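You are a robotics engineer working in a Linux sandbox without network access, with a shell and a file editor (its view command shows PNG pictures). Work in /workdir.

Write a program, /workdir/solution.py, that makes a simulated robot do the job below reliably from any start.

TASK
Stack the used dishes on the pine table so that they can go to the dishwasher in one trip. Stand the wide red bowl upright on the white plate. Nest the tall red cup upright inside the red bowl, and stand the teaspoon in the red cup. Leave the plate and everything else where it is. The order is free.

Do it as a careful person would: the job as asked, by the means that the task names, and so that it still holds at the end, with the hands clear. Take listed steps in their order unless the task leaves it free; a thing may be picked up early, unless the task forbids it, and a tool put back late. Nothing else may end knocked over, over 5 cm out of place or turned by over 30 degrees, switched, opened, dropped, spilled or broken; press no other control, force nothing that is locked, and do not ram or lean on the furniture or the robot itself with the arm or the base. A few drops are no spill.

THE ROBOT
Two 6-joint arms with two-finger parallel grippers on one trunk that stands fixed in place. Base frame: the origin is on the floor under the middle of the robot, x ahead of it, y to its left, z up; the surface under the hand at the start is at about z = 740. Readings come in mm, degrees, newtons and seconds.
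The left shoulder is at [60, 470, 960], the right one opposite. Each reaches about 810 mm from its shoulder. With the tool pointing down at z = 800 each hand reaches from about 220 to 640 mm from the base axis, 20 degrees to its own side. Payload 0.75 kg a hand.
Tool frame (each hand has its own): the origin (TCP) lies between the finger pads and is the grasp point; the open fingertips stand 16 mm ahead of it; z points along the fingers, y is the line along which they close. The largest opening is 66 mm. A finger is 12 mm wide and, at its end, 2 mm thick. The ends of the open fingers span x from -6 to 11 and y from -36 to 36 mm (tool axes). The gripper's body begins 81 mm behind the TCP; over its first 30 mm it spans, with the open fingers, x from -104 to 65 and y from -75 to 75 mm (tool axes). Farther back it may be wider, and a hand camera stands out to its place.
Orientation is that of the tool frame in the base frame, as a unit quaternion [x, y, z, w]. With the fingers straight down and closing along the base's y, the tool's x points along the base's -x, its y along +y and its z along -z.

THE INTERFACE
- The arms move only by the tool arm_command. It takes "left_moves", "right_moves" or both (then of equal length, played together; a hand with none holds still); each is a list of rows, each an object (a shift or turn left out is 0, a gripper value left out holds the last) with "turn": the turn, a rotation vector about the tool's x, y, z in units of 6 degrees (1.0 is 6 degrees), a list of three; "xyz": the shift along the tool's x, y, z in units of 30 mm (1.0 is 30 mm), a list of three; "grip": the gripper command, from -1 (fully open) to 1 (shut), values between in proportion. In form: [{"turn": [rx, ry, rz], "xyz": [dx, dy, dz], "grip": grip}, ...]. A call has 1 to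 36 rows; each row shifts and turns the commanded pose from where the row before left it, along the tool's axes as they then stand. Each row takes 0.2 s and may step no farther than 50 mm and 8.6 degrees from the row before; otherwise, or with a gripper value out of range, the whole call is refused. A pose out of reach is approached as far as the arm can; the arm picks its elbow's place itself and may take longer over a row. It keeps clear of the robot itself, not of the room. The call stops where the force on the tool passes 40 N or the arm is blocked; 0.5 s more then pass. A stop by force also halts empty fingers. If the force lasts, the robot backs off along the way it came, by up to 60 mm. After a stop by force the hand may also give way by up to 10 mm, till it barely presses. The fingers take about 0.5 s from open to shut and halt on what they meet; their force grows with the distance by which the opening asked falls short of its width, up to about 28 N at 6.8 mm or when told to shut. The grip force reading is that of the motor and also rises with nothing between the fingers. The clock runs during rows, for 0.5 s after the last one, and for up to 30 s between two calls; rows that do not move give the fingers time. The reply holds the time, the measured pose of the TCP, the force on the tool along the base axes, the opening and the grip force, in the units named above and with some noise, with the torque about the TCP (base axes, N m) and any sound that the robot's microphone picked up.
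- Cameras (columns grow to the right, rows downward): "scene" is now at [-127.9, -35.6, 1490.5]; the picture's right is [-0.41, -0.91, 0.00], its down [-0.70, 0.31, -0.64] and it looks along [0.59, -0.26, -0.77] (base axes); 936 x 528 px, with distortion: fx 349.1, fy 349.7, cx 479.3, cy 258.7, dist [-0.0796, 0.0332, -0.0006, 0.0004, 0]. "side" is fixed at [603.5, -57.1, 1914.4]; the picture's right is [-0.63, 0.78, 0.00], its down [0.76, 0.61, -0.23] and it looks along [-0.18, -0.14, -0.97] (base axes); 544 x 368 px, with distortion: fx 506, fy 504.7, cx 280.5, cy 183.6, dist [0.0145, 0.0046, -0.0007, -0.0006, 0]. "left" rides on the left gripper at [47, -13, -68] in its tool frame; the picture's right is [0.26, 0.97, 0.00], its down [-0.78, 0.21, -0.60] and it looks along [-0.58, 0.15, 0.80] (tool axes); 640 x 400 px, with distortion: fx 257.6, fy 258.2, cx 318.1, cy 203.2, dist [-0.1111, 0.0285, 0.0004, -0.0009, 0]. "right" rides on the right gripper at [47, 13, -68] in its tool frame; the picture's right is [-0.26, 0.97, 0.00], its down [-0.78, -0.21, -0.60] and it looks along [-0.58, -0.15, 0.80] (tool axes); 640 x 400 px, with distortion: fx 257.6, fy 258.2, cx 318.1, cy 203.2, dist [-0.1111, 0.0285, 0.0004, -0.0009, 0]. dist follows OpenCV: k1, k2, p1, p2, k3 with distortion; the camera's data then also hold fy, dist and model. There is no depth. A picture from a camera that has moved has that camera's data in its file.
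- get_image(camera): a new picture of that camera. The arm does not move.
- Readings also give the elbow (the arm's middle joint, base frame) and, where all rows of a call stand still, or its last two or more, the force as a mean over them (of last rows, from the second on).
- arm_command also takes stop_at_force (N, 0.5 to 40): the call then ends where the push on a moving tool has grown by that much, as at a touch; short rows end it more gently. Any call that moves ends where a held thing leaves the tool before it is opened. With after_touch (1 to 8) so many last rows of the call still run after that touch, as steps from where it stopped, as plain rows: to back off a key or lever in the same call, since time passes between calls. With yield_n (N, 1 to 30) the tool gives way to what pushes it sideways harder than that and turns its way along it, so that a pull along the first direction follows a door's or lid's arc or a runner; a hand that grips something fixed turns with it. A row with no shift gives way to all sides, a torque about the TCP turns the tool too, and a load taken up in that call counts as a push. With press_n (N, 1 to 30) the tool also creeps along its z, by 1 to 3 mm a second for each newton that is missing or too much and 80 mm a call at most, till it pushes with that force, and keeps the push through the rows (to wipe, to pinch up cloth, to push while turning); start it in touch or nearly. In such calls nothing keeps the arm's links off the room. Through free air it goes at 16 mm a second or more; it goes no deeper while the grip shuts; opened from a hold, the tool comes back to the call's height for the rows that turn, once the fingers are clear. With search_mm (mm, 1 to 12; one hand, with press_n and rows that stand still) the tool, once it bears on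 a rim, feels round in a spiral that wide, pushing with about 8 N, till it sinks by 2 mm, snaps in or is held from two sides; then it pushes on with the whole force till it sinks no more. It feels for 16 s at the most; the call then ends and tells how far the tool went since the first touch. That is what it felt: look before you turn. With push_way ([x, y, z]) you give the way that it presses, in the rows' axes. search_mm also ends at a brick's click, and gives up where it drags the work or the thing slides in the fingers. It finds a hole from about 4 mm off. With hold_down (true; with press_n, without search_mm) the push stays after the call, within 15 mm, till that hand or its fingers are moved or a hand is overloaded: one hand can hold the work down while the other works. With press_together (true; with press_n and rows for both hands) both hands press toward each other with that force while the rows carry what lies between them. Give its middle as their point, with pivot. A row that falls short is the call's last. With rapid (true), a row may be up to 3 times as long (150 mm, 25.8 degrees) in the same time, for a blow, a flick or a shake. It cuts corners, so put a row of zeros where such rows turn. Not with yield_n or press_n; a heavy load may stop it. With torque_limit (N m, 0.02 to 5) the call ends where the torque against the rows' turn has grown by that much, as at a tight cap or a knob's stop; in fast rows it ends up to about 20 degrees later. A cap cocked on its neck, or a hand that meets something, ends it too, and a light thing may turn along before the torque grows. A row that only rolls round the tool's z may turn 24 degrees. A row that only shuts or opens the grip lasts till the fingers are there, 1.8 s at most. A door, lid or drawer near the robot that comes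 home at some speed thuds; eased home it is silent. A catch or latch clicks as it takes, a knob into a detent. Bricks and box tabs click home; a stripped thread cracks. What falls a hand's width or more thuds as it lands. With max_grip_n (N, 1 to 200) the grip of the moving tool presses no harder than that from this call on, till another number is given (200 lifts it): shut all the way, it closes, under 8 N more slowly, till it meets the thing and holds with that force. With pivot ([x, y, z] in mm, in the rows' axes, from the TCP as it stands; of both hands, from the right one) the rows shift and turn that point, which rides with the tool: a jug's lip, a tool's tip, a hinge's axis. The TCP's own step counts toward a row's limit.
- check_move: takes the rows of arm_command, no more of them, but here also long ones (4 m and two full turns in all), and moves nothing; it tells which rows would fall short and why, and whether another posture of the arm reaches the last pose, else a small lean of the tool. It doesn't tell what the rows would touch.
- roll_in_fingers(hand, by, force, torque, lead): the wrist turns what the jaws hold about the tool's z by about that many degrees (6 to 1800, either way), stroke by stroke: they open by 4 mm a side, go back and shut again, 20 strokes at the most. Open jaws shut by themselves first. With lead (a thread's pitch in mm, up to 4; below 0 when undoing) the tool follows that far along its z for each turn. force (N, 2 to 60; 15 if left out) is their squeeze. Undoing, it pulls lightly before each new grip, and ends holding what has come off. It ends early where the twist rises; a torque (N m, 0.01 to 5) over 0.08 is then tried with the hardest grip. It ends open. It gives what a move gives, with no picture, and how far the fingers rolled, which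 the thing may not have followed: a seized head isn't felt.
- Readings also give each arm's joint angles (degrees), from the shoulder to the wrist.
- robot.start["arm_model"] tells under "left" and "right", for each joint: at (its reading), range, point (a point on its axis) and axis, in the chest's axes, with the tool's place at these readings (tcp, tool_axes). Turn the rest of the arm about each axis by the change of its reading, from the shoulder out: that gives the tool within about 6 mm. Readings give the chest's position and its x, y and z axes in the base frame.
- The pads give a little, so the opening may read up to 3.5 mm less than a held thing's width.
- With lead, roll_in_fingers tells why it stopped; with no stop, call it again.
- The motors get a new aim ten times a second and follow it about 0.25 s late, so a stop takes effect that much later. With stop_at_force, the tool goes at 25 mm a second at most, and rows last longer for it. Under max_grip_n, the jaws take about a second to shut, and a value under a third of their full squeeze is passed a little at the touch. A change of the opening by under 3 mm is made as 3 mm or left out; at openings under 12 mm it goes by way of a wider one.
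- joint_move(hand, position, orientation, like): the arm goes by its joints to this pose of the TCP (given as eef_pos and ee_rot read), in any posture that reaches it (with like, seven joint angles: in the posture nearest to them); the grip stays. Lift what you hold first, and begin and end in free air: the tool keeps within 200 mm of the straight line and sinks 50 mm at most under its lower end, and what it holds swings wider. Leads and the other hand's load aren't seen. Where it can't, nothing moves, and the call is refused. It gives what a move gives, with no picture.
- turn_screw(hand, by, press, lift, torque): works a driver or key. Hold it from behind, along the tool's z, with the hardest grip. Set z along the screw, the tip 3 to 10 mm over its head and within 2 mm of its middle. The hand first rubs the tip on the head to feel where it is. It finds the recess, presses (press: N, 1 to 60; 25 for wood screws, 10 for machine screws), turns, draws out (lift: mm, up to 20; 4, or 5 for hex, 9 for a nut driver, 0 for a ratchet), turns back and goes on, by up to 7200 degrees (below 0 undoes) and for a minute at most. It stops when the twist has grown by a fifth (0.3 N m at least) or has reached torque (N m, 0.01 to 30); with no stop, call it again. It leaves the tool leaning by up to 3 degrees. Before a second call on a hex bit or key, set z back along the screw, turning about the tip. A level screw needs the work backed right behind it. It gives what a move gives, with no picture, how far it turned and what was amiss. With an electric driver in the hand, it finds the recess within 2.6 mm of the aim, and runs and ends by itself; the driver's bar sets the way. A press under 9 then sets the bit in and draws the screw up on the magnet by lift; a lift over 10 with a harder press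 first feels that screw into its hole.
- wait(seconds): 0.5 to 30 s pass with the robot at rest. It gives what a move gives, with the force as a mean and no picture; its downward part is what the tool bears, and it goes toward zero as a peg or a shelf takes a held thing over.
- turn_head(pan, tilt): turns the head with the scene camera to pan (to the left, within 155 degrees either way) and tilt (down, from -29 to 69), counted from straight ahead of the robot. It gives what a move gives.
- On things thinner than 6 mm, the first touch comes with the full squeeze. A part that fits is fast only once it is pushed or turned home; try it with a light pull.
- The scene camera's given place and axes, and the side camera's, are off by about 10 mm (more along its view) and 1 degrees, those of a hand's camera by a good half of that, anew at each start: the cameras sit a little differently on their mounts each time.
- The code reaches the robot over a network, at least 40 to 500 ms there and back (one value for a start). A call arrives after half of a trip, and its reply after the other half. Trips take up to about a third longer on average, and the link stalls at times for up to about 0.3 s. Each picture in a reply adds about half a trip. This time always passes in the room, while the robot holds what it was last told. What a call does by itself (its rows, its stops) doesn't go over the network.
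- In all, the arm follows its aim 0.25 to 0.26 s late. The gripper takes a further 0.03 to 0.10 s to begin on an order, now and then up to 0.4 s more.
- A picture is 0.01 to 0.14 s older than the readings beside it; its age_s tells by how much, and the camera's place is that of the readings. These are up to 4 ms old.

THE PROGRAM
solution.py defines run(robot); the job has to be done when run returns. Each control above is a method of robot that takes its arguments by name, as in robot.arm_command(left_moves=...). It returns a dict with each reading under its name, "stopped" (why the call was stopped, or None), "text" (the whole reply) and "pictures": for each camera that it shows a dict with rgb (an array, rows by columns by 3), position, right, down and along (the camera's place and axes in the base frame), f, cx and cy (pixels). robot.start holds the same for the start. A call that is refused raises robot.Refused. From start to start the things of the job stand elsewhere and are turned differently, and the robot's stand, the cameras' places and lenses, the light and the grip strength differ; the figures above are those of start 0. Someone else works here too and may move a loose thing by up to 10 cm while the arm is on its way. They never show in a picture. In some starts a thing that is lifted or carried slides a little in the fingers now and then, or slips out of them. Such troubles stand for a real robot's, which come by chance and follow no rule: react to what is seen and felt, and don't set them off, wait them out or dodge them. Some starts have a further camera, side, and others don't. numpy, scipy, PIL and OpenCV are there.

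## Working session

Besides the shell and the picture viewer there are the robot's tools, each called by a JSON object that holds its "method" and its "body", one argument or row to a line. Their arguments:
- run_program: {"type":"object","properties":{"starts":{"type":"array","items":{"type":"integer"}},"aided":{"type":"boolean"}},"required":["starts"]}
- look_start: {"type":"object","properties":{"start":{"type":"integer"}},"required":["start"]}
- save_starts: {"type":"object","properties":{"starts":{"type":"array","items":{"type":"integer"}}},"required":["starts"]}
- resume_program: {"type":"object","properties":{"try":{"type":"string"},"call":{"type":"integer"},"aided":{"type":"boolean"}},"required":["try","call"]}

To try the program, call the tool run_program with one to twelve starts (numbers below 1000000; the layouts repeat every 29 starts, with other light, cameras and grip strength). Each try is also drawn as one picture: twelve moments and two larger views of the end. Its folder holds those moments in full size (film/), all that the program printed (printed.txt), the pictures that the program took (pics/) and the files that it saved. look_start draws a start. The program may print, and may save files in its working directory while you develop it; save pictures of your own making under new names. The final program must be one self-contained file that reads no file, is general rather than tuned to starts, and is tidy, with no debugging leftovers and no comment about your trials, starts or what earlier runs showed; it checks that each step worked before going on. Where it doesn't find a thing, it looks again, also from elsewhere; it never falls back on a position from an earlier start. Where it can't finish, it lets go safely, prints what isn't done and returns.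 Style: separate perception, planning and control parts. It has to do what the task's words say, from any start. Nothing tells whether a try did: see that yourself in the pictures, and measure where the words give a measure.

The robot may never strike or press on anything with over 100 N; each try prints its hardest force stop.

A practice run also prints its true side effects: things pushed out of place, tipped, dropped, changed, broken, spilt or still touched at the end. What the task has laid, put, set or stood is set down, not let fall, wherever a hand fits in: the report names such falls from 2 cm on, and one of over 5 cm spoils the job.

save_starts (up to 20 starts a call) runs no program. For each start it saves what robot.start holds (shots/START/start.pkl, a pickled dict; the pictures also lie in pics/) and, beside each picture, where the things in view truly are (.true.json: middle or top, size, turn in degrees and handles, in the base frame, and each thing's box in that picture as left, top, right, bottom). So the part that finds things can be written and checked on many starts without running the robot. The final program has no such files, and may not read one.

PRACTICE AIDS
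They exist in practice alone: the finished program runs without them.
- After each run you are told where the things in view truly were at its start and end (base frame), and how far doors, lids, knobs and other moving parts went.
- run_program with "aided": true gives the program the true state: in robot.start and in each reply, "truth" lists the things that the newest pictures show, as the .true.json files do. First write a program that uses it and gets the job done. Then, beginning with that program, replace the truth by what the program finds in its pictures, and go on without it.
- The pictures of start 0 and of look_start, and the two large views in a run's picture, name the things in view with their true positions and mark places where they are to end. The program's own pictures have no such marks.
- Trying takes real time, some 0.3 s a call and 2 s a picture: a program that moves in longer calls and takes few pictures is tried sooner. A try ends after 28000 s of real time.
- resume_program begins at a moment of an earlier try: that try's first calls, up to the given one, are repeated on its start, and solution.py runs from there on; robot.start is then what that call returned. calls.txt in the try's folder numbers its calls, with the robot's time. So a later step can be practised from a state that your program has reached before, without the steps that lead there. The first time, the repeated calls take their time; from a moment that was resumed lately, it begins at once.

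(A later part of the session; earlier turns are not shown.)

```bash
cd /workdir && cat src/p1_geometry.py src/p2_perception.py | head -520
```

```text
"""Stack the dishes: the bowl on the plate, the cup in the bowl, the teaspoon in the cup.

Parts: geometry and models, perception, planning, control, and the job itself.
Units are mm and degrees; poses are 4 x 4 matrices in the base frame.
"""
from dataclasses import dataclass, field, replace
from functools import partial
from itertools import product

import cv2
import numpy as np
from scipy.spatial import cKDTree
from scipy.spatial.transform import Rotation

# ======================================================================================
# Geometry and models
# ======================================================================================

X, Y, Z = np.eye(3)
SIDES = ("left", "right")
TABLE_Z = 740.0
PLATFORM_TOP, PLATFORM_FRONT = 833.0, 192.0  # the slab that the arms stand on
TRUNK_FRONT = 25.0


class Trouble(Exception):
    """A step did not work; the job looks again and tries anew."""


def other_side(side):
    return SIDES[1 - SIDES.index(side)]


def unit(v):
    return v / np.maximum(np.linalg.norm(v, axis=-1, keepdims=True), 1e-9)


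def grid(*axes):
    """All combinations of the values on the axes, one to a row."""
    return np.stack(np.meshgrid(*axes, indexing="ij"), -1).reshape(-1, len(axes)).astype(float)


def span(half, step):
    return np.arange(-half, half + step / 2, step)


def shift(offset):
    offset = np.asarray(offset, float)
    pose = np.tile(np.eye(4), offset.shape[:-1] + (1, 1))
    pose[..., :3, 3] = offset
    return pose


def spin(rotvec):
    """The pose that turns by a rotation vector."""
    rotvec = np.asarray(rotvec, float)
    pose = shift(np.zeros(rotvec.shape))
    matrices = Rotation.from_rotvec(np.nan_to_num(rotvec).reshape(-1, 3), degrees=True).as_matrix()
    pose[..., :3, :3] = matrices.reshape(rotvec.shape + (3,))
    return pose


def turn(axis, angle):
    return spin(np.asarray(angle, float)[..., None] * axis)


def rotvec_of(pose):
    return Rotation.from_matrix(pose[..., :3, :3]).as_rotvec(degrees=True)


def inverse(pose):
    back = shift(np.zeros(pose.shape[:-2] + (3,)))
    back[..., :3, :3] = np.swapaxes(pose[..., :3, :3], -1, -2)
    return back @ shift(-pose[..., :3, 3])


def carry(pose, points):
    """Points (n, 3) given in the frames of the poses, in the base frame."""
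    return points @ np.swapaxes(pose[..., :3, :3], -1, -2) + pose[..., None, :3, 3]


def twist_about(point, twist):
    """The motion that turns by twist[:3] about the point and shifts by twist[3:]."""
    return shift(point + twist[3:]) @ spin(twist[:3]) @ shift(-point)


def blend(start, end, parts):
    """Poses on the straight way from one pose to another."""
    parts = np.asarray(parts, float)[:, None]
    poses = start @ spin(parts * rotvec_of(inverse(start) @ end))
    poses[:, :3, 3] = start[:3, 3] + parts * (end[:3, 3] - start[:3, 3])
    return poses


def resample(rows, marks, at):
    """Interpolate the rows, which belong to the marks, at other marks."""
    return np.stack([np.interp(at, marks, column) for column in np.transpose(rows)], -1)


def angle_between(a, b):
    return np.degrees(np.arccos(np.clip(np.sum(unit(a) * unit(b), -1), -1, 1)))


def upright_to(axis):
    """The least turn that takes z to the axis."""
    return spin(unit(np.cross(Z, axis) + 1e-7 * X) * np.asarray(angle_between(axis, Z))[..., None])


def as_balls(points, radius=0.0):
    return np.concatenate([points, np.broadcast_to(radius, points.shape[:-1])[..., None]], -1)


def circle(radius, height, count):
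    a = np.arange(count) * 2 * np.pi / count
    return np.c_[radius * np.cos(a), radius * np.sin(a), np.full(count, float(height))]


@dataclass(frozen=True)
class Shape:
    """A dish as a thin shell of revolution about z, with its foot at z = 0."""

    name: str
    colour: str
    heights: tuple
    radii: tuple
    floor_radius: float
    floor_height: float

    @property
    def height(self):
        return self.heights[-1]

    @property
    def rim(self):
        return self.radii[-1]

    def radius(self, z):
        return np.interp(z, self.heights, self.radii)

    def slope(self, z):
        return (self.radius(z + 1) - self.radius(z - 1)) / 2

    def skin(self, scale=1.0):
        """Points spread over the wall."""
        levels = np.linspace(3, self.height - 1, 6)
        return np.concatenate([circle(self.radius(z) * scale, z, 16) for z in levels])

    def distance(self, points):
        """Distance from points in the dish's frame to its wall or floor."""
        z, r = points[..., 2], np.hypot(points[..., 0], points[..., 1])
        beyond = np.maximum(np.maximum(z - self.height, -z), 0)
        wall = np.hypot(beyond, r - self.radius(z) + WALL / 2) - WALL / 2
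        floor = np.hypot(np.maximum(r - self.floor_radius, 0),
                         np.maximum(np.maximum(z - self.floor_height, -z), 0))
        return np.minimum(wall, floor)


WALL = 2.5
PLATE = Shape("plate", "white", (0, 7, 20), (60, 70, 99.7), 62, 6.5)
BOWL = Shape("bowl", "red", (0, 6, 15, 25, 40, 55, 72, 89),
             (28, 29.7, 31.2, 34.2, 40.3, 46.4, 53.9, 63.1), 26.3, 8)
CUP = Shape("cup", "red", (0, 6, 40, 75, 110, 146), (28.4, 31.5, 32.7, 33.5, 34.3, 35.5), 28.4, 7)
SUPPORT = {BOWL: PLATE, CUP: BOWL}
SEAT = {BOWL: 6.5, CUP: 19.0}  # height of a dish's foot over the foot of its support
PLAY = {BOWL: 20.0, CUP: 10.0}  # how far from the middle of its support a dish may stand


@dataclass
class Dish:
    """A dish, and how sure its pose is: across (mm), in height (mm) and in tilt (degrees)."""

    shape: Shape
    pose: np.ndarray
    doubt: tuple = (30.0, 0.3, 0.1)

    @property
    def foot(self):
        return self.pose[:3, 3]

    @property
    def tilt(self):
        return angle_between(self.pose[:3, 2], Z)

    def local(self, points):
        return (points - self.foot) @ self.pose[:3, :3]

    def unspun(self):
        """The same dish, in a frame that is not turned about its axis."""
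        return replace(self, pose=shift(self.foot) @ upright_to(self.pose[:3, 2]))

    def moved_from(self, pose):
        """How far the foot or the rim lies from where it would in another pose."""
        axis = np.array([0 * Z, self.shape.height * Z])
        return np.linalg.norm(carry(self.pose, axis) - carry(pose, axis), axis=1).max()


# The spoon's frame has its origin under the handle's end, x toward its bowl and z up.
# Its cross-sections are: x, half its width, z.
SPOON = np.array([[0, 3.5, 2.5], [10, 4.7, 2], [22, 4.8, 2.3], [50, 3.9, 7.2], [86, 2.4, 13], [96, 4, 11.5],
                  [103, 10, 10.5], [111, 13.6, 10], [119, 14.5, 10], [127, 12.8, 10], [135, 8, 10], [140, 2, 10]])
SPOON_TIP = SPOON[-1] * [1, 0, 1]
SPOON_MIDDLE = np.array([70.0, 0, 0])
SPOON_BALANCE = 79.0  # x of its centre of mass


def spoon_axis(x):
    """Points on the spoon's middle line."""
    return np.stack([x, 0 * x, np.interp(x, SPOON[:, 0], SPOON[:, 2])], -1)


def spoon_points():
    """Points along both edges of the spoon."""
    return np.r_[SPOON, SPOON * [1, -1, 1]]


# The hand in the tool frame. A finger's cross-sections are: z, least x, greatest x, thickness.
FULL_OPENING = 66.0
FINGER = np.array([[16, -1, 9, 2], [0, -4, 13, 7], [-20, -10, 18, 14], [-40, -21, 27, 24],
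                   [-60, -28, 28, 27]], float)
FINGER_OUTLINE = np.array([[-6, 0, -14], [-0.7, 0, 16], [8.9, 0, 16], [8.9, 1.6, 16], [16.3, 11, -14]])
PAD_X = 4.0
PINCH = np.array([PAD_X, 0, 4])  # where the pads hold the spoon
HAND_BALLS = np.array(
    [[0, y, -88, 27] for y in (-58, -30, 0, 30, 58)]
    + [[50, y, -78, 17] for y in (-13, 13)]
    + [[-88, 0, -113, 32], [-50, 0, -115, 25], [0, 0, -125, 38], [0, 0, -165, 40], [0, 0, -200, 42]],
    float)


def finger_points(opening, step=5.0):
    """Points along the edges of both fingers."""
    z = np.arange(16, -61, -step)
    low, high, thick = (np.interp(-z, -FINGER[:, 0], FINGER[:, k]) for k in (1, 2, 3))
    return np.concatenate([np.c_[x, sign * (opening / 2 + y), z]
                           for x in (low, high) for y in (0 * z, thick) for sign in (-1, 1)])


class Kinematics:
    """A six-joint arm with a roll, pitch, roll wrist. All methods take batches."""

    JOINTS = [0, 1, 3, 4, 5, 6]  # the third of the seven readings is a fixed joint
    LINK_TO_TOOL = turn(Y, 90)

    def __init__(self, model, chest):
        points, axes = np.array(model["point"]), np.array(model["axis"])
        self.shoulder = points[1] + chest
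        upper = points[3] - points[1]
        self.upper = np.linalg.norm(upper)
        self.fore = np.linalg.norm(points[5] - points[3])
        self.hand = np.linalg.norm(model["tcp"] - points[5])
        self.sense = np.sign(axes[0][2])
        self.crank = np.degrees(np.arcsin(unit(upper) @ np.cross(axes[1], Z))) - model["at"][1]
        self.low, self.high = np.array(model["range"])[self.JOINTS].T

    def frames(self, q):
        """The frame after each joint, with x along the link, and last the tool's."""
        waist = shift(self.shoulder) @ turn(Z, self.sense * q[..., 0])
        upper = waist @ turn(Y, q[..., 1] + self.crank - 90)
        fore = upper @ shift(self.upper * X) @ turn(Y, q[..., 2] - self.crank)
        rolled = fore @ shift(self.fore * X) @ turn(X, self.sense * q[..., 3])
        pitched = rolled @ turn(Y, q[..., 4])
        hand = pitched @ turn(X, self.sense * q[..., 5])
        return waist, upper, fore, rolled, pitched, hand, hand @ shift(self.hand * X) @ self.LINK_TO_TOOL

    def forward(self, q):
        return self.frames(q)[-1]

    def links(self, q):
        """Balls that cover the upper arm and the forearm."""
        _, upper, fore, *_ = self.frames(q)
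        parts = np.linspace(0.15, 1, 6)[:, None] * X
        return as_balls(np.concatenate([carry(upper, parts * self.upper), carry(fore, parts * self.fore)], -2), 48.0)

    def twists(self, q, point):
        """For each joint, the turn and the shift of the point that one degree gives (6 x 6)."""
        columns = []
        for frame, axis in zip(self.frames(q), (Z * self.sense, Y, Y, X * self.sense, Y, X * self.sense)):
            axis = frame[:3, :3] @ axis
            columns.append(np.r_[axis, np.radians(np.cross(axis, point - frame[:3, 3]))])
        return np.array(columns).T

    def solve(self, pose):
        """Joint angles for a pose of the tool, elbow up and wrist bent down; NaN out of reach."""
        wrist = pose[..., :3, 3] - self.hand * pose[..., :3, 2] - self.shoulder
        reach = np.linalg.norm(wrist, axis=-1)
        reach = np.where((reach < self.upper + self.fore) & (reach > 100), reach, np.nan)
        waist = np.degrees(np.arctan2(wrist[..., 1], wrist[..., 0]))
        lift = np.arccos((self.upper**2 + reach**2 - self.fore**2) / (2 * self.upper * reach))
        bend = np.arccos((reach**2 - self.upper**2 - self.fore**2) / (2 * self.upper * self.fore))
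        shoulder = 90 - np.degrees(np.arcsin(wrist[..., 2] / reach) + lift) - self.crank
        elbow = np.degrees(bend) + self.crank
        rest = turn(Y, 90 - shoulder - elbow) @ turn(Z, -waist) @ pose @ inverse(self.LINK_TO_TOOL)
        pitch = np.degrees(np.arccos(np.clip(rest[..., 0, 0], -1, 1)))
        roll = np.degrees(np.arctan2(rest[..., 1, 0], -rest[..., 2, 0]))
        twist = np.degrees(np.arctan2(rest[..., 0, 1], rest[..., 0, 2]))
        return np.stack([self.sense * waist, shoulder, elbow, self.sense * roll, pitch, self.sense * twist], -1)


@dataclass
class Load:
    """A thing in a hand: a dish's shape, or None for the spoon, and the tool's pose in its frame."""

    side: str
    shape: Shape
    grip: np.ndarray

    def points(self, tool):
        """Points that the thing takes up, for poses of the tool; the spoon may also swing down."""
        if self.shape:
            return carry(tool @ inverse(self.grip), self.shape.skin())
        overhang = SPOON_TIP[0] - 2 * carry(self.grip, PINCH[None])[0, 0]
        plumb = carry(tool, PINCH[None]) - np.linspace(0, 1.2 * max(overhang, 0), 5)[:, None] * Z
        plumb[..., 2] = np.maximum(plumb[..., 2], TABLE_Z + 40)
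        return np.concatenate([carry(tool @ inverse(self.grip), spoon_points()), plumb], -2)


@dataclass
class Scene:
    """What is known to be on the table."""

    dishes: dict = field(default_factory=dict)  # Shape -> Dish
    spoon: np.ndarray = None  # its pose, if it has been seen lying
    clutter: cKDTree = None  # points that fill the other things
    spots: np.ndarray = None  # points on the table, well inside its edge

    def seat(self, shape):
        """Where a dish's foot belongs."""
        return self.dishes[SUPPORT[shape]].foot + SEAT[shape] * Z

    def seated(self, shape):
        """Whether a dish stands upright in the middle of its support."""
        if shape not in self.dishes or SUPPORT[shape] not in self.dishes:
            return False
        dish = self.dishes[shape]
        miss = dish.foot - self.seat(shape)
        return np.hypot(*miss[:2]) < PLAY[shape] and abs(miss[2]) < 9 and dish.tilt < 7

    def unseated(self):
        """The dishes that are not yet in their places, the lower one first."""
        return [shape for shape in (BOWL, CUP) if not self.seated(shape)]

    def rests_in(self, shape, other):
        """Whether one dish is in or over another."""
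        return np.hypot(*self.dishes[other].local(self.dishes[shape].foot)[:2]) < other.rim

    def spoon_near(self, places, distance):
        """Whether the spoon is known to lie within that distance of each place on the table."""
        if self.spoon is None:
            return np.zeros(places.shape[:-1], bool)
        return cKDTree(carry(self.spoon, spoon_points())[:, :2]).query(places[..., :2])[0] < distance

    def without(self, *shapes):
        return replace(self, dishes={shape: dish for shape, dish in self.dishes.items() if shape not in shapes})

    def clearance(self, balls):
        """Least distance from balls (..., n, 4) to the platform and the things on the table."""
        points = np.nan_to_num(balls[..., :3])
        gaps = np.hypot(np.maximum(points[..., 0] - PLATFORM_FRONT, 0), np.maximum(points[..., 2] - PLATFORM_TOP, 0))
        for dish in self.dishes.values():
            gaps = np.minimum(gaps, dish.shape.distance(dish.local(points)))
        if self.clutter is not None:
            gaps = np.minimum(gaps, self.clutter.query(points, distance_upper_bound=100)[0])
        return (gaps - balls[..., 3]).min(-1)


# ======================================================================================
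# Perception
# ======================================================================================

def ramp(value, zero, one):
    return np.clip((value - zero) / (one - zero), 0, 1).astype(np.float32)


class View:
    """A picture, its camera, and for each pixel how much it looks like each material."""

    def __init__(self, camera, picture, joints=None):
        self.camera, self.joints = camera, joints
        self.image = np.asarray(picture["rgb"], np.float32)
        self.size = np.array(self.image.shape[1::-1])
        axes = np.array([picture["right"], picture["down"], picture["along"]]).T
        self.given = shift(picture["position"]) @ spin(Rotation.from_matrix(axes).as_rotvec(degrees=True))
        self.pose = self.given
        self.focus = np.array([picture["f"], picture.get("fy", picture["f"])], float)
        self.centre = np.array([picture["cx"], picture["cy"]], float)
        self.lens = np.array(picture.get("dist", np.zeros(5)), float)
        self.maps = self._materials()
        self.maps["robot"] = self.maps["dark"]

    def _materials(self):
        r, g, b = cv2.GaussianBlur(self.image, (0, 0), 0.7).transpose(2, 0, 1)
        pine = (r > 50) & (g > 0.5 * r) & (g < 0.78 * r) & (b < 0.5 * r)
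        level = 110.0
        if pine.sum() > 2000:  # the table top sets the white balance and the exposure
            g = g * 0.65 / np.median(g[pine] / r[pine])
            b = b * 0.34 / np.median(b[pine] / r[pine])
            level = np.median(r[pine])
        green, blue, light = (g + 3) / (r + 4), b / (r + 4), r / level
        pink = ramp((g - b) / np.maximum(r - b, 1), 0.22, 0.1) * ramp(green, 0.75, 0.6) * ramp(light, 0.7, 1)
        red = np.maximum(ramp(green, 0.56, 0.36), pink) * ramp(r - g, 6, 14)
        steel = np.maximum(ramp(blue, 0.4, 0.7), ramp(light, 0.35, 0.15)) * (1 - red)
        grey = ramp(green, 0.5, 0.6) * ramp(blue, 0.45, 0.6) * ramp(g - np.maximum(r, b), 16, 8)
        return {
            "red": red,
            "warm": ramp(green, 0.88, 0.7),
            "tone": np.dstack([np.log(light + 0.1), 2.5 * np.minimum(blue, 1), steel, red]).astype(np.float32),
            "white": ramp(b / level, 0.55, 0.95) * ramp(blue, 0.55, 0.68) * (1 - red),
            "dark": ramp(light, 0.8, 0.6) * grey,
            "wood": ramp(green, 0.46, 0.54) * ramp(green, 0.9, 0.82) * ramp(blue, 0.7, 0.55) * (1 - red),
        }

    @property
    def eye(self):
        return self.pose[:3, 3]

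    def project(self, points):
        return self.pixels((points - self.eye) @ self.pose[:3, :3])

    def pixels(self, points):
        """Pixels of points in the camera's frame; what lies behind it lands far outside."""
        depth = np.maximum(points[..., 2], 1e-3)
        x, y = np.clip(points[..., 0] / depth, -3, 3), np.clip(points[..., 1] / depth, -3, 3)
        k1, k2, p1, p2, k3 = self.lens
        r2 = np.minimum(x * x + y * y, 4)
        gain = 1 + r2 * (k1 + r2 * (k2 + r2 * k3))
        bent = np.stack([x * gain + 2 * p1 * x * y + p2 * (r2 + 2 * x * x),
                         y * gain + p1 * (r2 + 2 * y * y) + 2 * p2 * x * y], -1)
        return bent * self.focus + self.centre

    def shows(self, pixels, border=3):
        return ((pixels > border) & (pixels < self.size - 1 - border)).all(-1)

    def mark_robot(self, balls, solids=()):
        """Note which pixels the robot may cover, given as balls and as the corners of convex solids."""
        mask = np.zeros(self.image.shape[:2], np.uint8)
        depths = (balls[:, :3] - self.eye) @ self.pose[:3, 2]
        for pixel, depth, radius in zip(self.project(balls[:, :3]), depths, balls[:, 3]):
            if depth > 1.5 * radius:
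                cv2.circle(mask, tuple(pixel.astype(int)), int(self.focus[0] * radius / depth), 1, -1)
        for corners in solids:
            cv2.fillConvexPoly(mask, cv2.convexHull(self.project(corners).astype(np.int32)), 1)
        self.maps["robot"] = np.maximum(self.maps["dark"], cv2.dilate(mask, np.ones((5, 5))))

    def silhouette(self, dish, grow=0):
        """Mask of the pixels that a dish covers."""
        mask = np.zeros(self.image.shape[:2], np.uint8)
        rings = [self.project(carry(dish.pose, circle(r + grow, z, 32)))
                 for z, r in zip(dish.shape.heights, dish.shape.radii)]
        for pair in zip(rings, rings[1:]):
            cv2.fillConvexPoly(mask, cv2.convexHull(np.round(np.concatenate(pair)).astype(np.int32)), 1)
        return mask


def sample(layer, pixels):
    """Bilinear look-up at pixels of any shape; zero outside the picture."""
    flat = pixels.reshape(-1, 2).astype(np.float32)
    padded = np.zeros((-(-max(len(flat), 1) // 1024) * 1024, 2), np.float32)
    padded[:len(flat)] = flat
    values = cv2.remap(layer, padded.reshape(-1, 1024, 2), None, cv2.INTER_LINEAR)
    return values.reshape((len(padded),) + layer.shape[2:])[:len(flat)].reshape(pixels.shape[:-1] + layer.shape[2:])


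def climb(score, start, steps, rounds=3):
    """Maximise score(rows of parameters) on ever finer grids round the start."""
    best, steps = np.array(start, float), np.array(steps, float)
    offsets = grid(*[span(2, 1)] * len(best))
    offsets = offsets[np.argsort(np.abs(offsets).sum(1), kind="stable")]
    for _ in range(rounds):
        trials = best + offsets * steps
        scores = score(trials)
        best, steps = trials[np.argmax(scores)], steps / 2
    return best, scores.max()


def find_mount(view, tool, opening):
    """How far a hand camera sits from its given place, in its own axes, judged by the fingertips."""
    parts = np.linspace(0.1, 0.9, 12)[:, None]
    points, tangents = [], []
    for sign, k in product((1, -1), (0, 1, 3)):
        a, b = (FINGER_OUTLINE[k:k + 2] + opening / 2 * Y) * [1, sign, 1]
        points.append(a + parts * (b - a))
        tangents.append(0 * parts + 0.1 * sign * unit(b - a))
    points, tangents = np.concatenate(points), np.concatenate(tangents)
    seen, ahead = (carry(inverse(view.given) @ tool, p) for p in (points, points + tangents))
    normals = unit(view.pixels(ahead) - view.pixels(seen))[:, ::-1] * [1, -1]

    def contrast(blur):
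        shade = np.log(cv2.GaussianBlur(view.image[..., 0], (0, 0), blur) + 10)

        def score(shifts):
            pixels = view.pixels(seen - shifts[:, None])
            outer, inner = (sample(shade, pixels + sign * 1.5 * blur * normals) for sign in (1, -1))
            return np.tanh((outer - inner) / 0.8).mean(-1)
        return score

    shifts = grid(span(14, 2), span(14, 2), span(22, 2))
    return climb(contrast(1.0), shifts[np.argmax(contrast(2.2)(shifts))], [1, 1, 1], 4)


# ---- Dishes: a coarse search by colour, then a fit of their outlines -----------------

def hidden(shape, eye, points, hollow=False):
    """Which points a dish hides from the eye, all in the dish's frame."""
    way = points[:, None] + unit(eye - points)[:, None] * (1.5 + 260 * np.linspace(0, 1, 40) ** 2)[:, None]
    level = (way[..., 2] > 0) & (way[..., 2] < shape.height)
    outside = np.hypot(way[..., 0], way[..., 1]) - shape.radius(way[..., 2])
    within = (level & (outside < -0.7)).any(1)
    return within & (level & (outside > -WALL)).any(1) if hollow else within


def outline(shape, eye):
    """Points on a dish's outline and inner floor edge, their tangents, and which are of the floor."""
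    points = [circle(shape.rim, shape.height, 90)]
    if shape.colour == "white":
        return points[0], np.cross(Z, points[0]), np.zeros(90, bool)
    points.append(circle(shape.radii[0], 0, 44))
    tangents = [np.cross(Z, ring) for ring in points]
    z = np.arange(2.0, shape.height - 1, 4)
    cosine = (shape.radius(z) + shape.slope(z) * (eye[2] - z)) / max(np.hypot(*eye[:2]), 1e-3)
    z, cosine = z[np.abs(cosine) < 0.97], cosine[np.abs(cosine) < 0.97]
```

```bash
cd /workdir && sed -n 155,420p src/p2_perception.py
```

```text
    z, cosine = z[np.abs(cosine) < 0.97], cosine[np.abs(cosine) < 0.97]
    for sign in (-1, 1):
        a = np.arctan2(eye[1], eye[0]) + sign * np.arccos(cosine)
        points.append(np.c_[shape.radius(z) * np.cos(a), shape.radius(z) * np.sin(a), z])
        tangents.append(np.c_[shape.slope(z) * np.cos(a), shape.slope(z) * np.sin(a), np.ones(len(z))])
    points, tangents = np.concatenate(points), np.concatenate(tangents)
    keep = ~hidden(shape, eye, points)
    for behind in (8, 25, 90):  # an edge in front of the same dish has too little contrast
        keep &= ~hidden(shape, eye, points + behind * unit(points - eye))
    floor = circle(shape.floor_radius, shape.floor_height, 44)
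    floor = floor[~hidden(shape, eye, floor, hollow=True)]
    return (np.r_[points[keep], floor], np.r_[tangents[keep], np.cross(Z, floor)],
            np.arange(keep.sum() + len(floor)) >= keep.sum())


@dataclass
class Edges:
    """Outline points of a dish, with the edge pixels and normals that were found for them."""

    points: np.ndarray
    pixels: np.ndarray
    normals: np.ndarray
    expected: int  # how many outline points were in clear view


def find_edges(view, dish, others, reach):
    """Look for a dish's edges up to reach pixels to both sides of where they should be.

    Most are steps in colour. The floor's edge, and edges in front of a dish of the same colour,
    are only steps in brightness, and are looked for once the dish is nearly in place.
    """
    points, tangents, floor = outline(dish.shape, dish.local(view.eye))
    world = carry(dish.pose, points)
    twins, plate = np.zeros((2, *view.image.shape[:2]), np.float32)
    keep = view.shows(view.project(world))
    for other in others:
        if other.shape is PLATE:
            plate = view.silhouette(other, -5)
        else:
            keep &= ~hidden(other.shape, other.local(view.eye), other.local(world), hollow=True)
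        if other.shape.colour == dish.shape.colour:
            twins = np.maximum(twins, view.silhouette(other, 2))
    faint = floor | (sample(twins, view.project(world)) > 0.5)
    keep &= ~faint | (reach < 4)
    points, tangents, floor, faint = points[keep], tangents[keep], floor[keep], faint[keep]
    pixels = view.project(world[keep])
    along = unit(view.project(carry(dish.pose, points + 0.1 * unit(tangents))) - pixels)
    normals = along[:, ::-1] * [1, -1]
    outward = view.project(carry(dish.pose, points * [1.01, 1.01, 1])) - pixels
    normals *= np.sign(np.sum(normals * outward, 1))[:, None]

    offsets = span(reach + 2.5, 0.5)
    line = pixels[:, None] + normals[:, None] * offsets[:, None]
    member = np.maximum(view.maps[dish.shape.colour], plate * view.maps["warm"])  # glaze mirrors the plate, and pales
    colours, member, dark = (sample(layer, line) for layer in (view.image, member, view.maps["dark"]))
    shade = np.log(colours[..., 0] + 8)
    brighter = np.tanh((shade[:, 8:-2] - shade[:, 2:-8]) / 0.4)
    step = np.select([floor[:, None], faint[:, None]],
                     [brighter, np.abs(brighter) * member[:, 10:] * member[:, :-10]], member[:, :-10] - member[:, 10:])
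    best = np.argmax(step - 0.2 * np.abs(offsets[5:-5]) / reach, 1)
    rows, window = np.arange(len(points))[:, None], best[:, None] + np.arange(11)
    near = colours[rows, window]
    profile = np.einsum("ijk,ik->ij", near, near[:, -2:].mean(1) - near[:, :2].mean(1))
    weights = np.maximum(np.diff(profile), 0) ** 2
    offset = offsets[best + 5] + weights @ span(2.25, 0.5) / (weights.sum(1) + 1e-9)
    found = pixels + normals * offset[:, None]
    good = (step[rows[:, 0], best] > 0.5) & view.shows(found)
    good &= faint | (dark[rows, window].max(1) < 0.5) & (sample(twins, found) < 0.5)
    clear = ~faint & (sample(view.maps["robot"], line).max(1) < 0.5)
    if dish.shape is PLATE:  # its edge does not show against glare or a pale floor
        clear &= member[:, -1] < 0.3
    return Edges(points[good], found[good], normals[good], int(np.sum(good | clear)))


def evidence(view, shape, others, blur=0.0):
    """Per pixel: 1 where it has the dish's colour, 0 where something may hide it, else -1."""
    layer = 2 * view.maps[shape.colour] - 1
    layer = np.where(layer < 0, layer * (1 - view.maps["robot"]), layer)
    if shape is PLATE:
        layer *= 1 - view.maps["red"]
    for other in others:
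        if other.shape.colour == shape.colour:
            layer *= 1 - view.silhouette(other, 2)
    return cv2.GaussianBlur(layer, (0, 0), blur) if blur else layer


def likeness(view, layer, shape, poses):
    """How well a dish in each of the poses agrees with the evidence; 1 is a full match."""
    def mean(values, points, judge=lambda v: v):
        seen = carry(inverse(view.pose) @ poses, points)
        return judge(sample(values, view.pixels(seen))).mean(-1)

    def strict(v):
        return np.where(v < 0, 2.5 * v, v)

    if shape is not PLATE:
        return mean(layer, shape.skin(0.93), strict)
    face = np.r_[circle(0.93 * shape.rim, shape.height, 32), circle(0.6 * shape.rim, shape.floor_height, 12)]
    halo = circle(1.15 * shape.rim, shape.height, 32)
    return np.minimum(mean(layer, face, strict), 2 * mean(view.maps["wood"], halo)) \
        - 0.5 * mean(view.maps["white"], halo)


class Rig:
    """Estimates where the hands and the cameras truly are, from pictures of the dishes.

    The state holds the scene camera's twist, and for each arm its joint offsets, the shift
    of its base and the twist of its camera on the mount. It is refined with every good look.
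    """

    ARM_SPREAD = [1, 0.8, 1, 2.5, 2.5, 4] + [4] * 3 + [0.6] * 3 + [7] * 3
    SPREAD = np.array([1.2] * 3 + [14] * 3 + ARM_SPREAD * 2)
    VIEW_SPREAD = {"scene": [0.05] * 3 + [0.7] * 3, "left": [0.3] * 3 + [1.5] * 3, "right": [0.3] * 3 + [1.5] * 3}

    def __init__(self, kinematics):
        self.kinematics = kinematics
        self.state = np.zeros(len(self.SPREAD))
        self.information = np.diag(1 / self.SPREAD**2)

    @staticmethod
    def _slots(side):
        first = 6 + 15 * SIDES.index(side)
        return slice(first, first + 6), slice(first + 6, first + 9), slice(first + 9, first + 15)

    def hand_pose(self, side, joints):
        offsets, base, _ = self._slots(side)
        return shift(self.state[base]) @ self.kinematics[side].forward(joints + self.state[offsets])

    def joints_for(self, side, pose):
        offsets, base, _ = self._slots(side)
        return self.kinematics[side].solve(shift(-self.state[base]) @ pose) - self.state[offsets]

    def learn_mount(self, side, displacement):
        """Take in a direct measurement of a hand camera's shift, given in the camera's axes."""
        rows = np.zeros((3, len(self.state)))
        rows[:, self._slots(side)[2]] = np.c_[[[0, 1.6, 0], [-1.6, 0, 0], [0, 0, 0]], np.eye(3)]
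        self.information = self.information + rows.T @ rows
        self.state = self.state + np.linalg.solve(self.information, rows.T @ (displacement - rows @ self.state))

    def place(self, view, state=None):
        """Set a view's camera pose. Returns how its twist depends on the state."""
        state = self.state if state is None else state
        pose, slopes, mount = view.given, np.zeros((6, len(state))), slice(0, 6)
        if view.camera in SIDES:
            arm = self.kinematics[view.camera]
            offsets, base, mount = self._slots(view.camera)
            pose = shift(state[base]) @ arm.forward(view.joints + state[offsets]) \
                @ inverse(arm.forward(view.joints)) @ pose
            slopes[:, offsets] = arm.twists(view.joints + state[offsets], pose[:3, 3])
            slopes[3:, base] = np.eye(3)
        view.pose = pose @ shift(state[mount][3:]) @ spin(state[mount][:3])
        slopes[:, mount] = np.kron(np.eye(2), pose[:3, :3])
        return slopes

    def aim(self, view, dishes):
        """The turn of a not yet calibrated camera that brings the dishes onto their colours."""
        self.place(view)
        layers = [evidence(view, dish.shape, [], 2.0) for dish in dishes]

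        def score(turns):
            back = shift(view.eye) @ spin(-turns) @ shift(-view.eye)
            return sum(likeness(view, layer, dish.shape, back @ dish.pose) for dish, layer in zip(dishes, layers))

        turns = grid(*[span(12, 2)] * 3)
        return climb(score, turns[np.argmax(score(turns) - 0.01 * np.linalg.norm(turns, axis=1))], [1] * 3, 2)[0]

    def fit(self, views, dishes, learn=False, turns=None, reaches=(9, 5, 3, 2, 2)):
        """Fit cameras and dishes to the outlines in all views at once.

        Returns the dishes and, for each, the count of outline points that match and the
        count of those that should.
        """
        known = len(self.state)
        first_dish = known + 6 * len(views)
        spread = np.concatenate([self.VIEW_SPREAD[view.camera] for view in views]
                                + [np.array(dish.doubt)[[2, 2, 2, 0, 0, 1]] for dish in dishes])
        prior = np.diag(np.r_[np.zeros(known), 1 / spread**2])
        prior[:known, :known] = self.information
        mean = np.r_[self.state, np.zeros(len(spread))]
        guess = mean.copy()
        for i, view_turn in enumerate(turns or []):
            guess[known + 6 * i:known + 6 * i + 3] = view_turn

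        def arrange():
            slopes = []
            for i, view in enumerate(views):
                own = slice(known + 6 * i, known + 6 * i + 6)
                slopes.append(np.zeros((6, len(guess))))
                slopes[i][:, :known], slopes[i][:, own] = self.place(view, guess[:known]), np.eye(6)
                view.pose = twist_about(view.eye, guess[own]) @ view.pose
            return slopes, [replace(dish, pose=twist_about(dish.foot, twist) @ dish.pose)
                            for dish, twist in zip(dishes, guess[first_dish:].reshape(-1, 6))]

        slopes, fitted = arrange()
        for reach in reaches:
            matches = {(i, j): find_edges(view, dish, fitted[:j] + fitted[j + 1:], reach)
                       for (i, view), (j, dish) in product(enumerate(views), enumerate(fitted))}
            for _ in range(3):
                normal, pull = prior.copy(), prior @ (mean - guess)
                counts = np.zeros((len(dishes), 2))
                for (i, j), edges in matches.items():
                    world = carry(fitted[j].pose, edges.points)
                    pixels = views[i].project(world)
                    error = np.sum((pixels - edges.pixels) * edges.normals, 1)
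                    gain = np.stack([np.sum((views[i].project(world + 0.1 * axis) - pixels) * edges.normals, 1)
                                     for axis in (X, Y, Z)], 1) / 0.1
                    rows = -np.c_[np.radians(np.cross(world - views[i].eye, gain)), gain] @ slopes[i]
                    rows[:, first_dish + 6 * j:first_dish + 6 * j + 6] = \
                        np.c_[np.radians(np.cross(world - fitted[j].foot, gain)), gain]
                    noise = np.hypot(0.15 * reach, 0.4 * np.linalg.norm(gain, axis=1))
                    weight = 0.25 / (noise**2 + error**2 / 4)
                    normal += rows.T @ (rows * weight[:, None])
                    pull -= rows.T @ (error * weight)
                    counts[j] += np.sum(np.abs(error) < 3 * noise), edges.expected
                guess = guess + np.linalg.solve(normal, pull)
                slopes, fitted = arrange()

        surprise = (guess - mean) @ prior @ (guess - mean)
        if learn and counts[:, 0].sum() > 0.75 * counts[:, 1].sum() and surprise < 60:
            self.state = guess[:known]
            self.information = np.linalg.inv(np.linalg.inv(normal)[:known, :known])
        return fitted, counts


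def resting(shape, pose):
    """A guess at a dish that is in no hand; on the table its height and tilt are sure."""
    if pose[2, 3] < TABLE_Z + 3 and angle_between(pose[:3, 2], Z) < 4:
        return Dish(shape, shift([*pose[:2, 3], TABLE_Z]))
    return Dish(shape, pose, (30, 5, 5))


def guess_dish(views, shape, found):
    """The likeliest place of an upright dish by its colour: on its support, or anywhere on the table."""
    poses = shift(grid(np.arange(200, 900, 10), span(650, 10), [TABLE_Z]))
    bonus = np.zeros(len(poses))
    support = found.get(SUPPORT.get(shape))
    if support is not None:
        apart = np.linalg.norm(poses[:, :3, 3] - support.foot, axis=1) > support.shape.rim + shape.radii[0] - 10
        seats = shift(support.foot + grid(span(30, 6), span(30, 6), [SEAT[shape]]))
        poses, bonus = np.r_[poses[apart], seats], np.r_[bonus[apart], np.full(len(seats), 0.05)]
    scores = bonus + sum(likeness(view, evidence(view, shape, found.values()), shape, poses) for view in views)
    return resting(shape, poses[np.argmax(scores)]) if scores.max() > 0.3 else None


def tumbled_guesses(views, shape, others):
    """A few likely poses of a dish that may lean or lie in any way."""
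    layers = [evidence(view, shape, others) for view in views]

    def poses(rows):
        """From the place of the middle and the turn about x and y."""
        return shift(rows[:, :3]) @ spin(np.c_[rows[:, 3:], 0 * rows[:, 0]]) @ shift(-shape.height / 2 * Z)

    def score(rows):
        trials = poses(rows)
        sunk = np.maximum(TABLE_Z - carry(trials, shape.skin())[..., 2].min(1), 0)
        return sum(likeness(view, layer, shape, trials) for view, layer in zip(views, layers)) - 0.02 * sunk

    middles = grid(np.arange(200, 900, 16), span(650, 16), TABLE_Z + np.arange(35, 260, 16))
    red = sum(sample(evidence(view, shape, [], 2.0), view.project(middles)) for view in views)
    middles = middles[np.argsort(-red)[:min(np.sum(red > max(0.6 * red.max(), 0.5)), 700)]]
    if not len(middles):
        return []
    tilts = grid(span(110, 22), span(110, 22))
    trials = [np.c_[middles, np.tile(tilt, (len(middles), 1))] for tilt in tilts[np.linalg.norm(tilts, axis=1) < 115]]
    rows = np.array([rows[np.argmax(score(rows))] for rows in trials])
    guesses = []
```

```bash
cd /workdir && sed -n 420,671p src/p2_perception.py
```

```text
    guesses = []
    for row in rows[np.argsort(-score(rows))]:
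        axis = poses(row[None])[0, :3, 2]
        if len(guesses) < 4 and all(angle_between(axis, guess.pose[:3, 2]) > 40 for guess in guesses):
            guesses.append(Dish(shape, poses(climb(score, row, [6, 6, 6, 7, 7], 2)[0][None])[0], (15, 15, 15)))
    return guesses


def confirmed(rig, views, guesses, learn=False):
    """The guessed dishes whose outlines fit, and by how many points the matches outweigh the misses."""
    fitted, counts = rig.fit(views, list(guesses), learn) if guesses else ([], [])
    good = [(dish, 3 * matched - expected) for dish, (matched, expected) in zip(fitted, counts)
            if matched > max(0.6 * expected, 15)]
    return {dish.shape: dish for dish, _ in good}, {dish.shape: weight for dish, weight in good}


def find_dishes(rig, views, last, held=None, needed=()):
    """The dishes that the views show, given where they were and which one is in a hand.

    Each is tried where it should be, then where its colour points, and if it is needed in any other pose.
    """
    expected = {shape: resting(shape, dish.pose) for shape, dish in last.items()}
    if held:
        expected[held.shape] = held
    found, _ = confirmed(rig, views, expected.values(), True)

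    guesses = {held.shape: held, **found} if held else dict(found)
    for shape in (PLATE, BOWL, CUP):
        guess = guesses.get(shape) or guess_dish(views, shape, guesses)
        if guess is not None:
            guesses[shape] = guess
    if len(guesses) > len(found):
        unmoved = [expected[shape] if shape in found else guess for shape, guess in guesses.items()]
        found.update(confirmed(rig, views, unmoved, not found)[0])

    for shape in [shape for shape in (BOWL, CUP) if shape in needed and shape not in found]:
        others = list(found.values())
        options = tumbled_guesses(views, shape, others) + ([expected[shape]] if shape in expected else [])
        fits = [confirmed(rig, views, others + [option]) for option in options]
        dishes, _ = max(fits, key=lambda fit: fit[1].get(shape, 0), default=({}, {}))
        if shape in dishes:
            found[shape] = dishes[shape]
    return {shape: dish if held and shape is held.shape else dish.unspun() for shape, dish in found.items()}


# ---- The table and the other things on it --------------------------------------------

FLOOR_PLAN = grid(np.arange(170, 1000, 10), span(800, 10), [TABLE_Z]).reshape(83, -1, 3)


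def witnesses(views, points, dishes):
    """For each point: how many views show bare wood behind it, and how many something unknown."""
    votes = np.zeros((2,) + points.shape[:-1])
    for view in views:
        known = np.max([view.maps["robot"], view.maps["red"]] + [view.silhouette(dish, 8) for dish in dishes], 0)
        pixels = view.project(points)
        wood = sample(view.maps["wood"], pixels) > 0.5
        votes += wood, ~wood & (sample(known, pixels) < 0.3) & view.shows(pixels)
    return votes


def find_table(wood, unknown):
    """For each cell of the floor plan, how far it lies inside the table's edge."""
    bare = cv2.morphologyEx(((wood >= 3) & (wood > 2 * unknown)).astype(np.uint8), cv2.MORPH_OPEN, np.ones((5, 5)))
    outlines, _ = cv2.findContours(bare, cv2.RETR_EXTERNAL, cv2.CHAIN_APPROX_SIMPLE)
    if not outlines:
        raise Trouble("the table is not in view")
    table = cv2.fillConvexPoly(0 * bare, cv2.convexHull(max(outlines, key=cv2.contourArea)), 1)
    return 10 * cv2.distanceTransform(np.pad(table, 1), cv2.DIST_L2, 5)[1:-1, 1:-1]


def find_clutter(views, table, dishes):
    """Points that fill the other things on the table: what two views show and none sees through."""
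    cells = FLOOR_PLAN + np.arange(20, 121, 10)[:, None, None, None] * Z
    wood, unknown = witnesses(views, cells, dishes)
    filled = ((wood == 0) & (unknown >= 2) & (table > 0)).astype(np.uint8)
    filled = np.array([cv2.morphologyEx(level, cv2.MORPH_OPEN, np.ones((3, 3))) for level in filled])
    filled[2:] = np.cumprod(filled[2:], 0)  # nothing floats
    return cKDTree(cells[filled > 0]) if filled.any() else None


# ---- The spoon: a thin steel thing that differs from the even ground on both sides ---

SPOON_SEEN = 0.28  # the least likeness that counts as a sight of the spoon


def spoon_likeness(view, poses, margin):
    """How well a spoon in each of the poses agrees with a view; margin (mm) is the slack allowed."""
    x = np.r_[2:96:6, 100:139:4]
    half, z = resample(SPOON[:, 1:], SPOON[:, 0], x).T
    seen = inverse(view.pose) @ poses
    centres = carry(seen, np.c_[x, 0 * x, z])
    pixels = view.pixels(centres)
    along = unit(pixels[..., -1:, :] - pixels[..., :1, :])
    across = along[..., ::-1] * [1, -1]
    scale = view.focus[0] / np.maximum(centres[..., 2:], 1)
    width = np.abs(np.sum((view.pixels(carry(seen, np.c_[x, half, z])) - pixels) * across, -1, keepdims=True))
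    width = np.maximum(width, 0.3 * half[:, None] * scale)

    def tone(at):
        return sample(view.maps["tone"], at)

    def gap(a, b):
        return np.tanh(np.hypot(a[..., 0] - b[..., 0], a[..., 1] - b[..., 1]))

    def ground(edge, outward, scale):
        """The tone just outside an edge, and how even the ground is there."""
        near, far = (tone(edge + outward * ((margin + 3 * k) * scale + 1.5 * (k + 1))) for k in (0, 1))
        return near, ramp(gap(near, far), 0.9, 0.25)

    left, left_even = ground(pixels - width * across, -across, scale)
    right, right_even = ground(pixels + width * across, across, scale)
    inner = [tone(pixels + sign * 0.6 * width * across) for sign in (-1, 1)]
    on_grey = left[..., 2] * right[..., 2]  # there it also counts where it mirrors a red dish
    sides = sum((a[..., 2] + on_grey * a[..., 3]) * np.minimum(gap(a, left), gap(a, right)) for a in inner) / 2
    sides *= np.minimum(left_even, right_even)
    tips, tip_scale, outward = pixels[..., [0, -1], :], scale[..., [0, -1], :], along * [[-1], [1]]
    beyond, even = ground(tips + 2 * tip_scale * outward, outward, tip_scale)
    ends = tone(tips)[..., 2] * gap(tone(tips), beyond) * even
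    weights = np.concatenate([view.shows(pixels, 6), 1.5 * view.shows(tips, 6)], -1)
    return np.sum(np.concatenate([sides, ends], -1) * weights, -1) / np.maximum(weights.sum(-1), 0.7 * len(x))


def lying_spoon(rows, plate=None):
    """Poses of a spoon at rest, from the place of its middle and its heading; it may lie on the plate."""
    rows = np.asarray(rows, float)
    pose = shift(rows * [1, 1, 0] + TABLE_Z * Z) @ turn(Z, rows[..., 2])
    if plate is not None:
        x, pitches = np.arange(0, SPOON_TIP[0] + 1, 5), span(16, 2)
        half, z = resample(SPOON[:, 1:], SPOON[:, 0], x).T
        along, underside = x - SPOON_MIDDLE[0], z - np.where(x > 100, 0.69 * half, 2)
        out = np.linalg.norm((carry(pose, along[:, None] * X) - plate.foot)[..., :2], axis=-1)
        ground = np.interp(out, [PLATE.floor_radius, PLATE.rim, PLATE.rim + 1], [PLATE.floor_height, PLATE.height, 0])
        lifts = np.stack([(ground - underside + np.radians(pitch) * along).max(-1) for pitch in pitches], -1)
        lowest = np.argmin(lifts - np.radians(pitches) * (SPOON_BALANCE - SPOON_MIDDLE[0]), -1)
        pose = pose @ shift(np.take_along_axis(lifts, lowest[..., None], -1) * Z) @ turn(Y, pitches[lowest])
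    return pose @ shift(-SPOON_MIDDLE)


def lying_likeness(view, poses, plate, margin):
    """The likeness of a spoon at rest; unlike the table's edge, it has wood or the plate on both sides.

    On the pale and even plate, steel stands out less, and less is needed.
    """
    flanks = np.array([carry(poses, SPOON * [1, sign, 0] + 12 * sign * Y) for sign in (-1, 1)])
    on_plate = np.linalg.norm((flanks - plate.foot)[..., :2], axis=-1) < PLATE.rim
    pixels = view.project(flanks)
    ground = np.where(on_plate, sample(view.maps["white"], pixels), sample(view.maps["wood"], pixels))
    weight = ramp(ground.mean(-1).min(0), 0.1, 0.35) * (1 + 0.8 * on_plate.all(0).mean(-1) ** 2)
    return weight * spoon_likeness(view, poses, margin)


def refine_spoon(views, pose, plate, reach):
    """The best pose of a spoon that lies within reach (mm, degrees) of the given one, and its likeness."""
    def score(margin):
        def judge(rows):
            poses = lying_spoon(rows, plate)
            return sum(lying_likeness(view, poses, plate, margin) for view in views)
        return judge

    row = np.r_[carry(pose, SPOON_MIDDLE[None])[0, :2], np.degrees(np.arctan2(pose[1, 0], pose[0, 0]))]
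    changes = grid(*[span(reach, 3)] * 3)
    row = row + changes[np.argmax(score(3.0)(row + changes) - 0.004 * np.linalg.norm(changes, axis=1))]
    for margin, step in ((2.0, 1.5), (0.7, 1.0)):
        row, value = climb(score(margin), row, [step] * 3, 2)
    return lying_spoon(row, plate), value


def turned_round(pose):
    return pose @ shift(2 * SPOON_MIDDLE) @ turn(Z, 180)


def odd_spots(view, table, plate):
    """Places that may be the spoon's bowl: grey spots on the table in reach, and dim ones on the plate."""
    cells = cv2.resize(FLOOR_PLAN, None, fx=2.5, fy=2.5) + 10 * Z
    in_reach = (cells[..., 0] > PLATFORM_FRONT) & (np.hypot(cells[..., 0], np.abs(cells[..., 1]) - 250) < 850)
    on_table = cv2.resize(cv2.dilate(table, np.ones((5, 5))), None, fx=2.5, fy=2.5) > 0
    on_plate = np.linalg.norm((cells - plate.foot)[..., :2], axis=-1) < PLATE.rim
    pixels = view.project(cells + 8 * Z * on_plate[..., None])
    tone, wood, white = (sample(view.maps[name], pixels) for name in ("tone", "wood", "white"))
    spots = []
    for layer, ground, region, count in ((tone[..., 2], wood, on_table & in_reach, 15), (-white, white, on_plate, 5)):
        spot = cv2.GaussianBlur(layer, (0, 0), 2) - cv2.GaussianBlur(layer, (0, 0), 6)
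        spot *= (spot == cv2.dilate(spot, np.ones((9, 9)))) & (cv2.blur(ground, (25, 25)) > 0.3) & region
        spots += list(cells.reshape(-1, 3)[np.argsort(-spot, axis=None)[:count]])
    return np.array(spots)


def find_spoon(views, table, plate, doubted=()):
    """The pose of the lying spoon and its likeness, trying it in every direction from every odd spot.

    Doubted poses count for less.
    """
    def trust(poses):
        points = carry(poses, spoon_points())
        near = [np.linalg.norm(points - carry(pose, spoon_points()), axis=-1).max(-1) < 30 for pose in doubted]
        return (points[..., 0].mean(-1) > PLATFORM_FRONT) * 0.7 ** sum(near)

    spots = np.concatenate([odd_spots(view, table, plate) for view in views]) * [1, 1, 0]
    poses = lying_spoon(spots[:, None] + np.c_[circle(-48, 0, 120)[:, :2], np.arange(0, 360, 3)], plate)
    scores = [trust(poses) * lying_likeness(view, poses, plate, 5.0) for view in views]
    guesses = {(k, np.argmax(score[k])) for score in (*scores, sum(scores)) for k in np.argsort(-score.max(1))[:3]}
    fits = sorted((refine_spoon(views, poses[guess], plate, 9) for guess in sorted(guesses)), key=lambda fit: -fit[1])
    fits += [refine_spoon(views, turned_round(pose), plate, 12) for pose, _ in fits[:3]]
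    return max(((pose, trust(pose) * score) for pose, score in fits), key=lambda found: found[1])


def find_held_spoon(views, tool, grip):
    """How the tool holds the spoon, which may have swung and slid between the pads, and its likeness."""
    along = inverse(grip)[:3, 0]
    across = unit(np.cross(along, Y))

    def held(rows):
        """From its turns in and out of the pads' plane, and its shifts along, across and out of it."""
        swing, slide = spin(rows[:, :2] @ [Y, across]), shift(rows[:, 2:] @ [along, across, Y])
        return shift(PINCH) @ swing @ slide @ shift(-PINCH) @ inverse(grip)

    def score(margin):
        return lambda rows: sum(spoon_likeness(view, tool @ held(rows), margin) for view in views) \
            - np.abs(rows) @ [0.008, 0.02, 0.012, 0.009, 0.02]

    trials = grid(span(24, 3), span(6, 3), span(15, 5), span(12, 3), [0])
    fits = [climb(score(1.5), row, [1, 1, 2, 1.5, 1], 2) for row in trials[np.argsort(-score(3.0)(trials))[:3]]]
    row, value = max(fits, key=lambda fit: fit[1])
    return inverse(held(row[None])[0]), value


def find_pinch(views, tool, grip, edgewise):
    """How the tool holds the spoon by its edges or its faces, which may have rolled there from the given grip."""
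    along = carry(grip, PINCH[None])[0, 0]
    axis = unit(spoon_axis(along + 12) - spoon_axis(along - 12))
    normals = np.outer([1, -1], Y if edgewise else np.cross(axis, Y))
    rolls = sorted(np.degrees(np.arctan2(np.cross(grip[:3, 1], normals) @ axis, normals @ grip[:3, 1])), key=abs)
    guesses = [twist_about(spoon_axis(along), np.r_[roll * axis, 0, 0, 0]) @ grip for roll in rolls]
    fits = [find_held_spoon(views, tool, guess) for guess in guesses]
    seen, score = fits[np.argmax([score - 0.001 * abs(roll) for (_, score), roll in zip(fits, rolls)])]
    return seen if score > SPOON_SEEN else guesses[0]


def floor_cover(view, cup):
    """How much of the cup's dark floor is covered; a spoon there mirrors the bright wall. None if hidden."""
    floor = grid(span(CUP.floor_radius, 2), span(CUP.floor_radius, 2), [CUP.floor_height])
    floor = floor[np.hypot(*floor[:, :2].T) < CUP.floor_radius - 5]
    eye = cup.local(view.eye)
    at_mouth = floor + (eye - floor) * (CUP.height - CUP.floor_height) / (eye[2] - CUP.floor_height)
    in_sight = np.hypot(*at_mouth[:, :2].T) < CUP.rim - 6
    if in_sight.mean() < 0.6:
        return None
    red = sample(view.image[..., 0], view.project(carry(cup.pose, floor[in_sight])))
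    return np.mean(red > 1.6 * np.percentile(red, 25) + 8)
```

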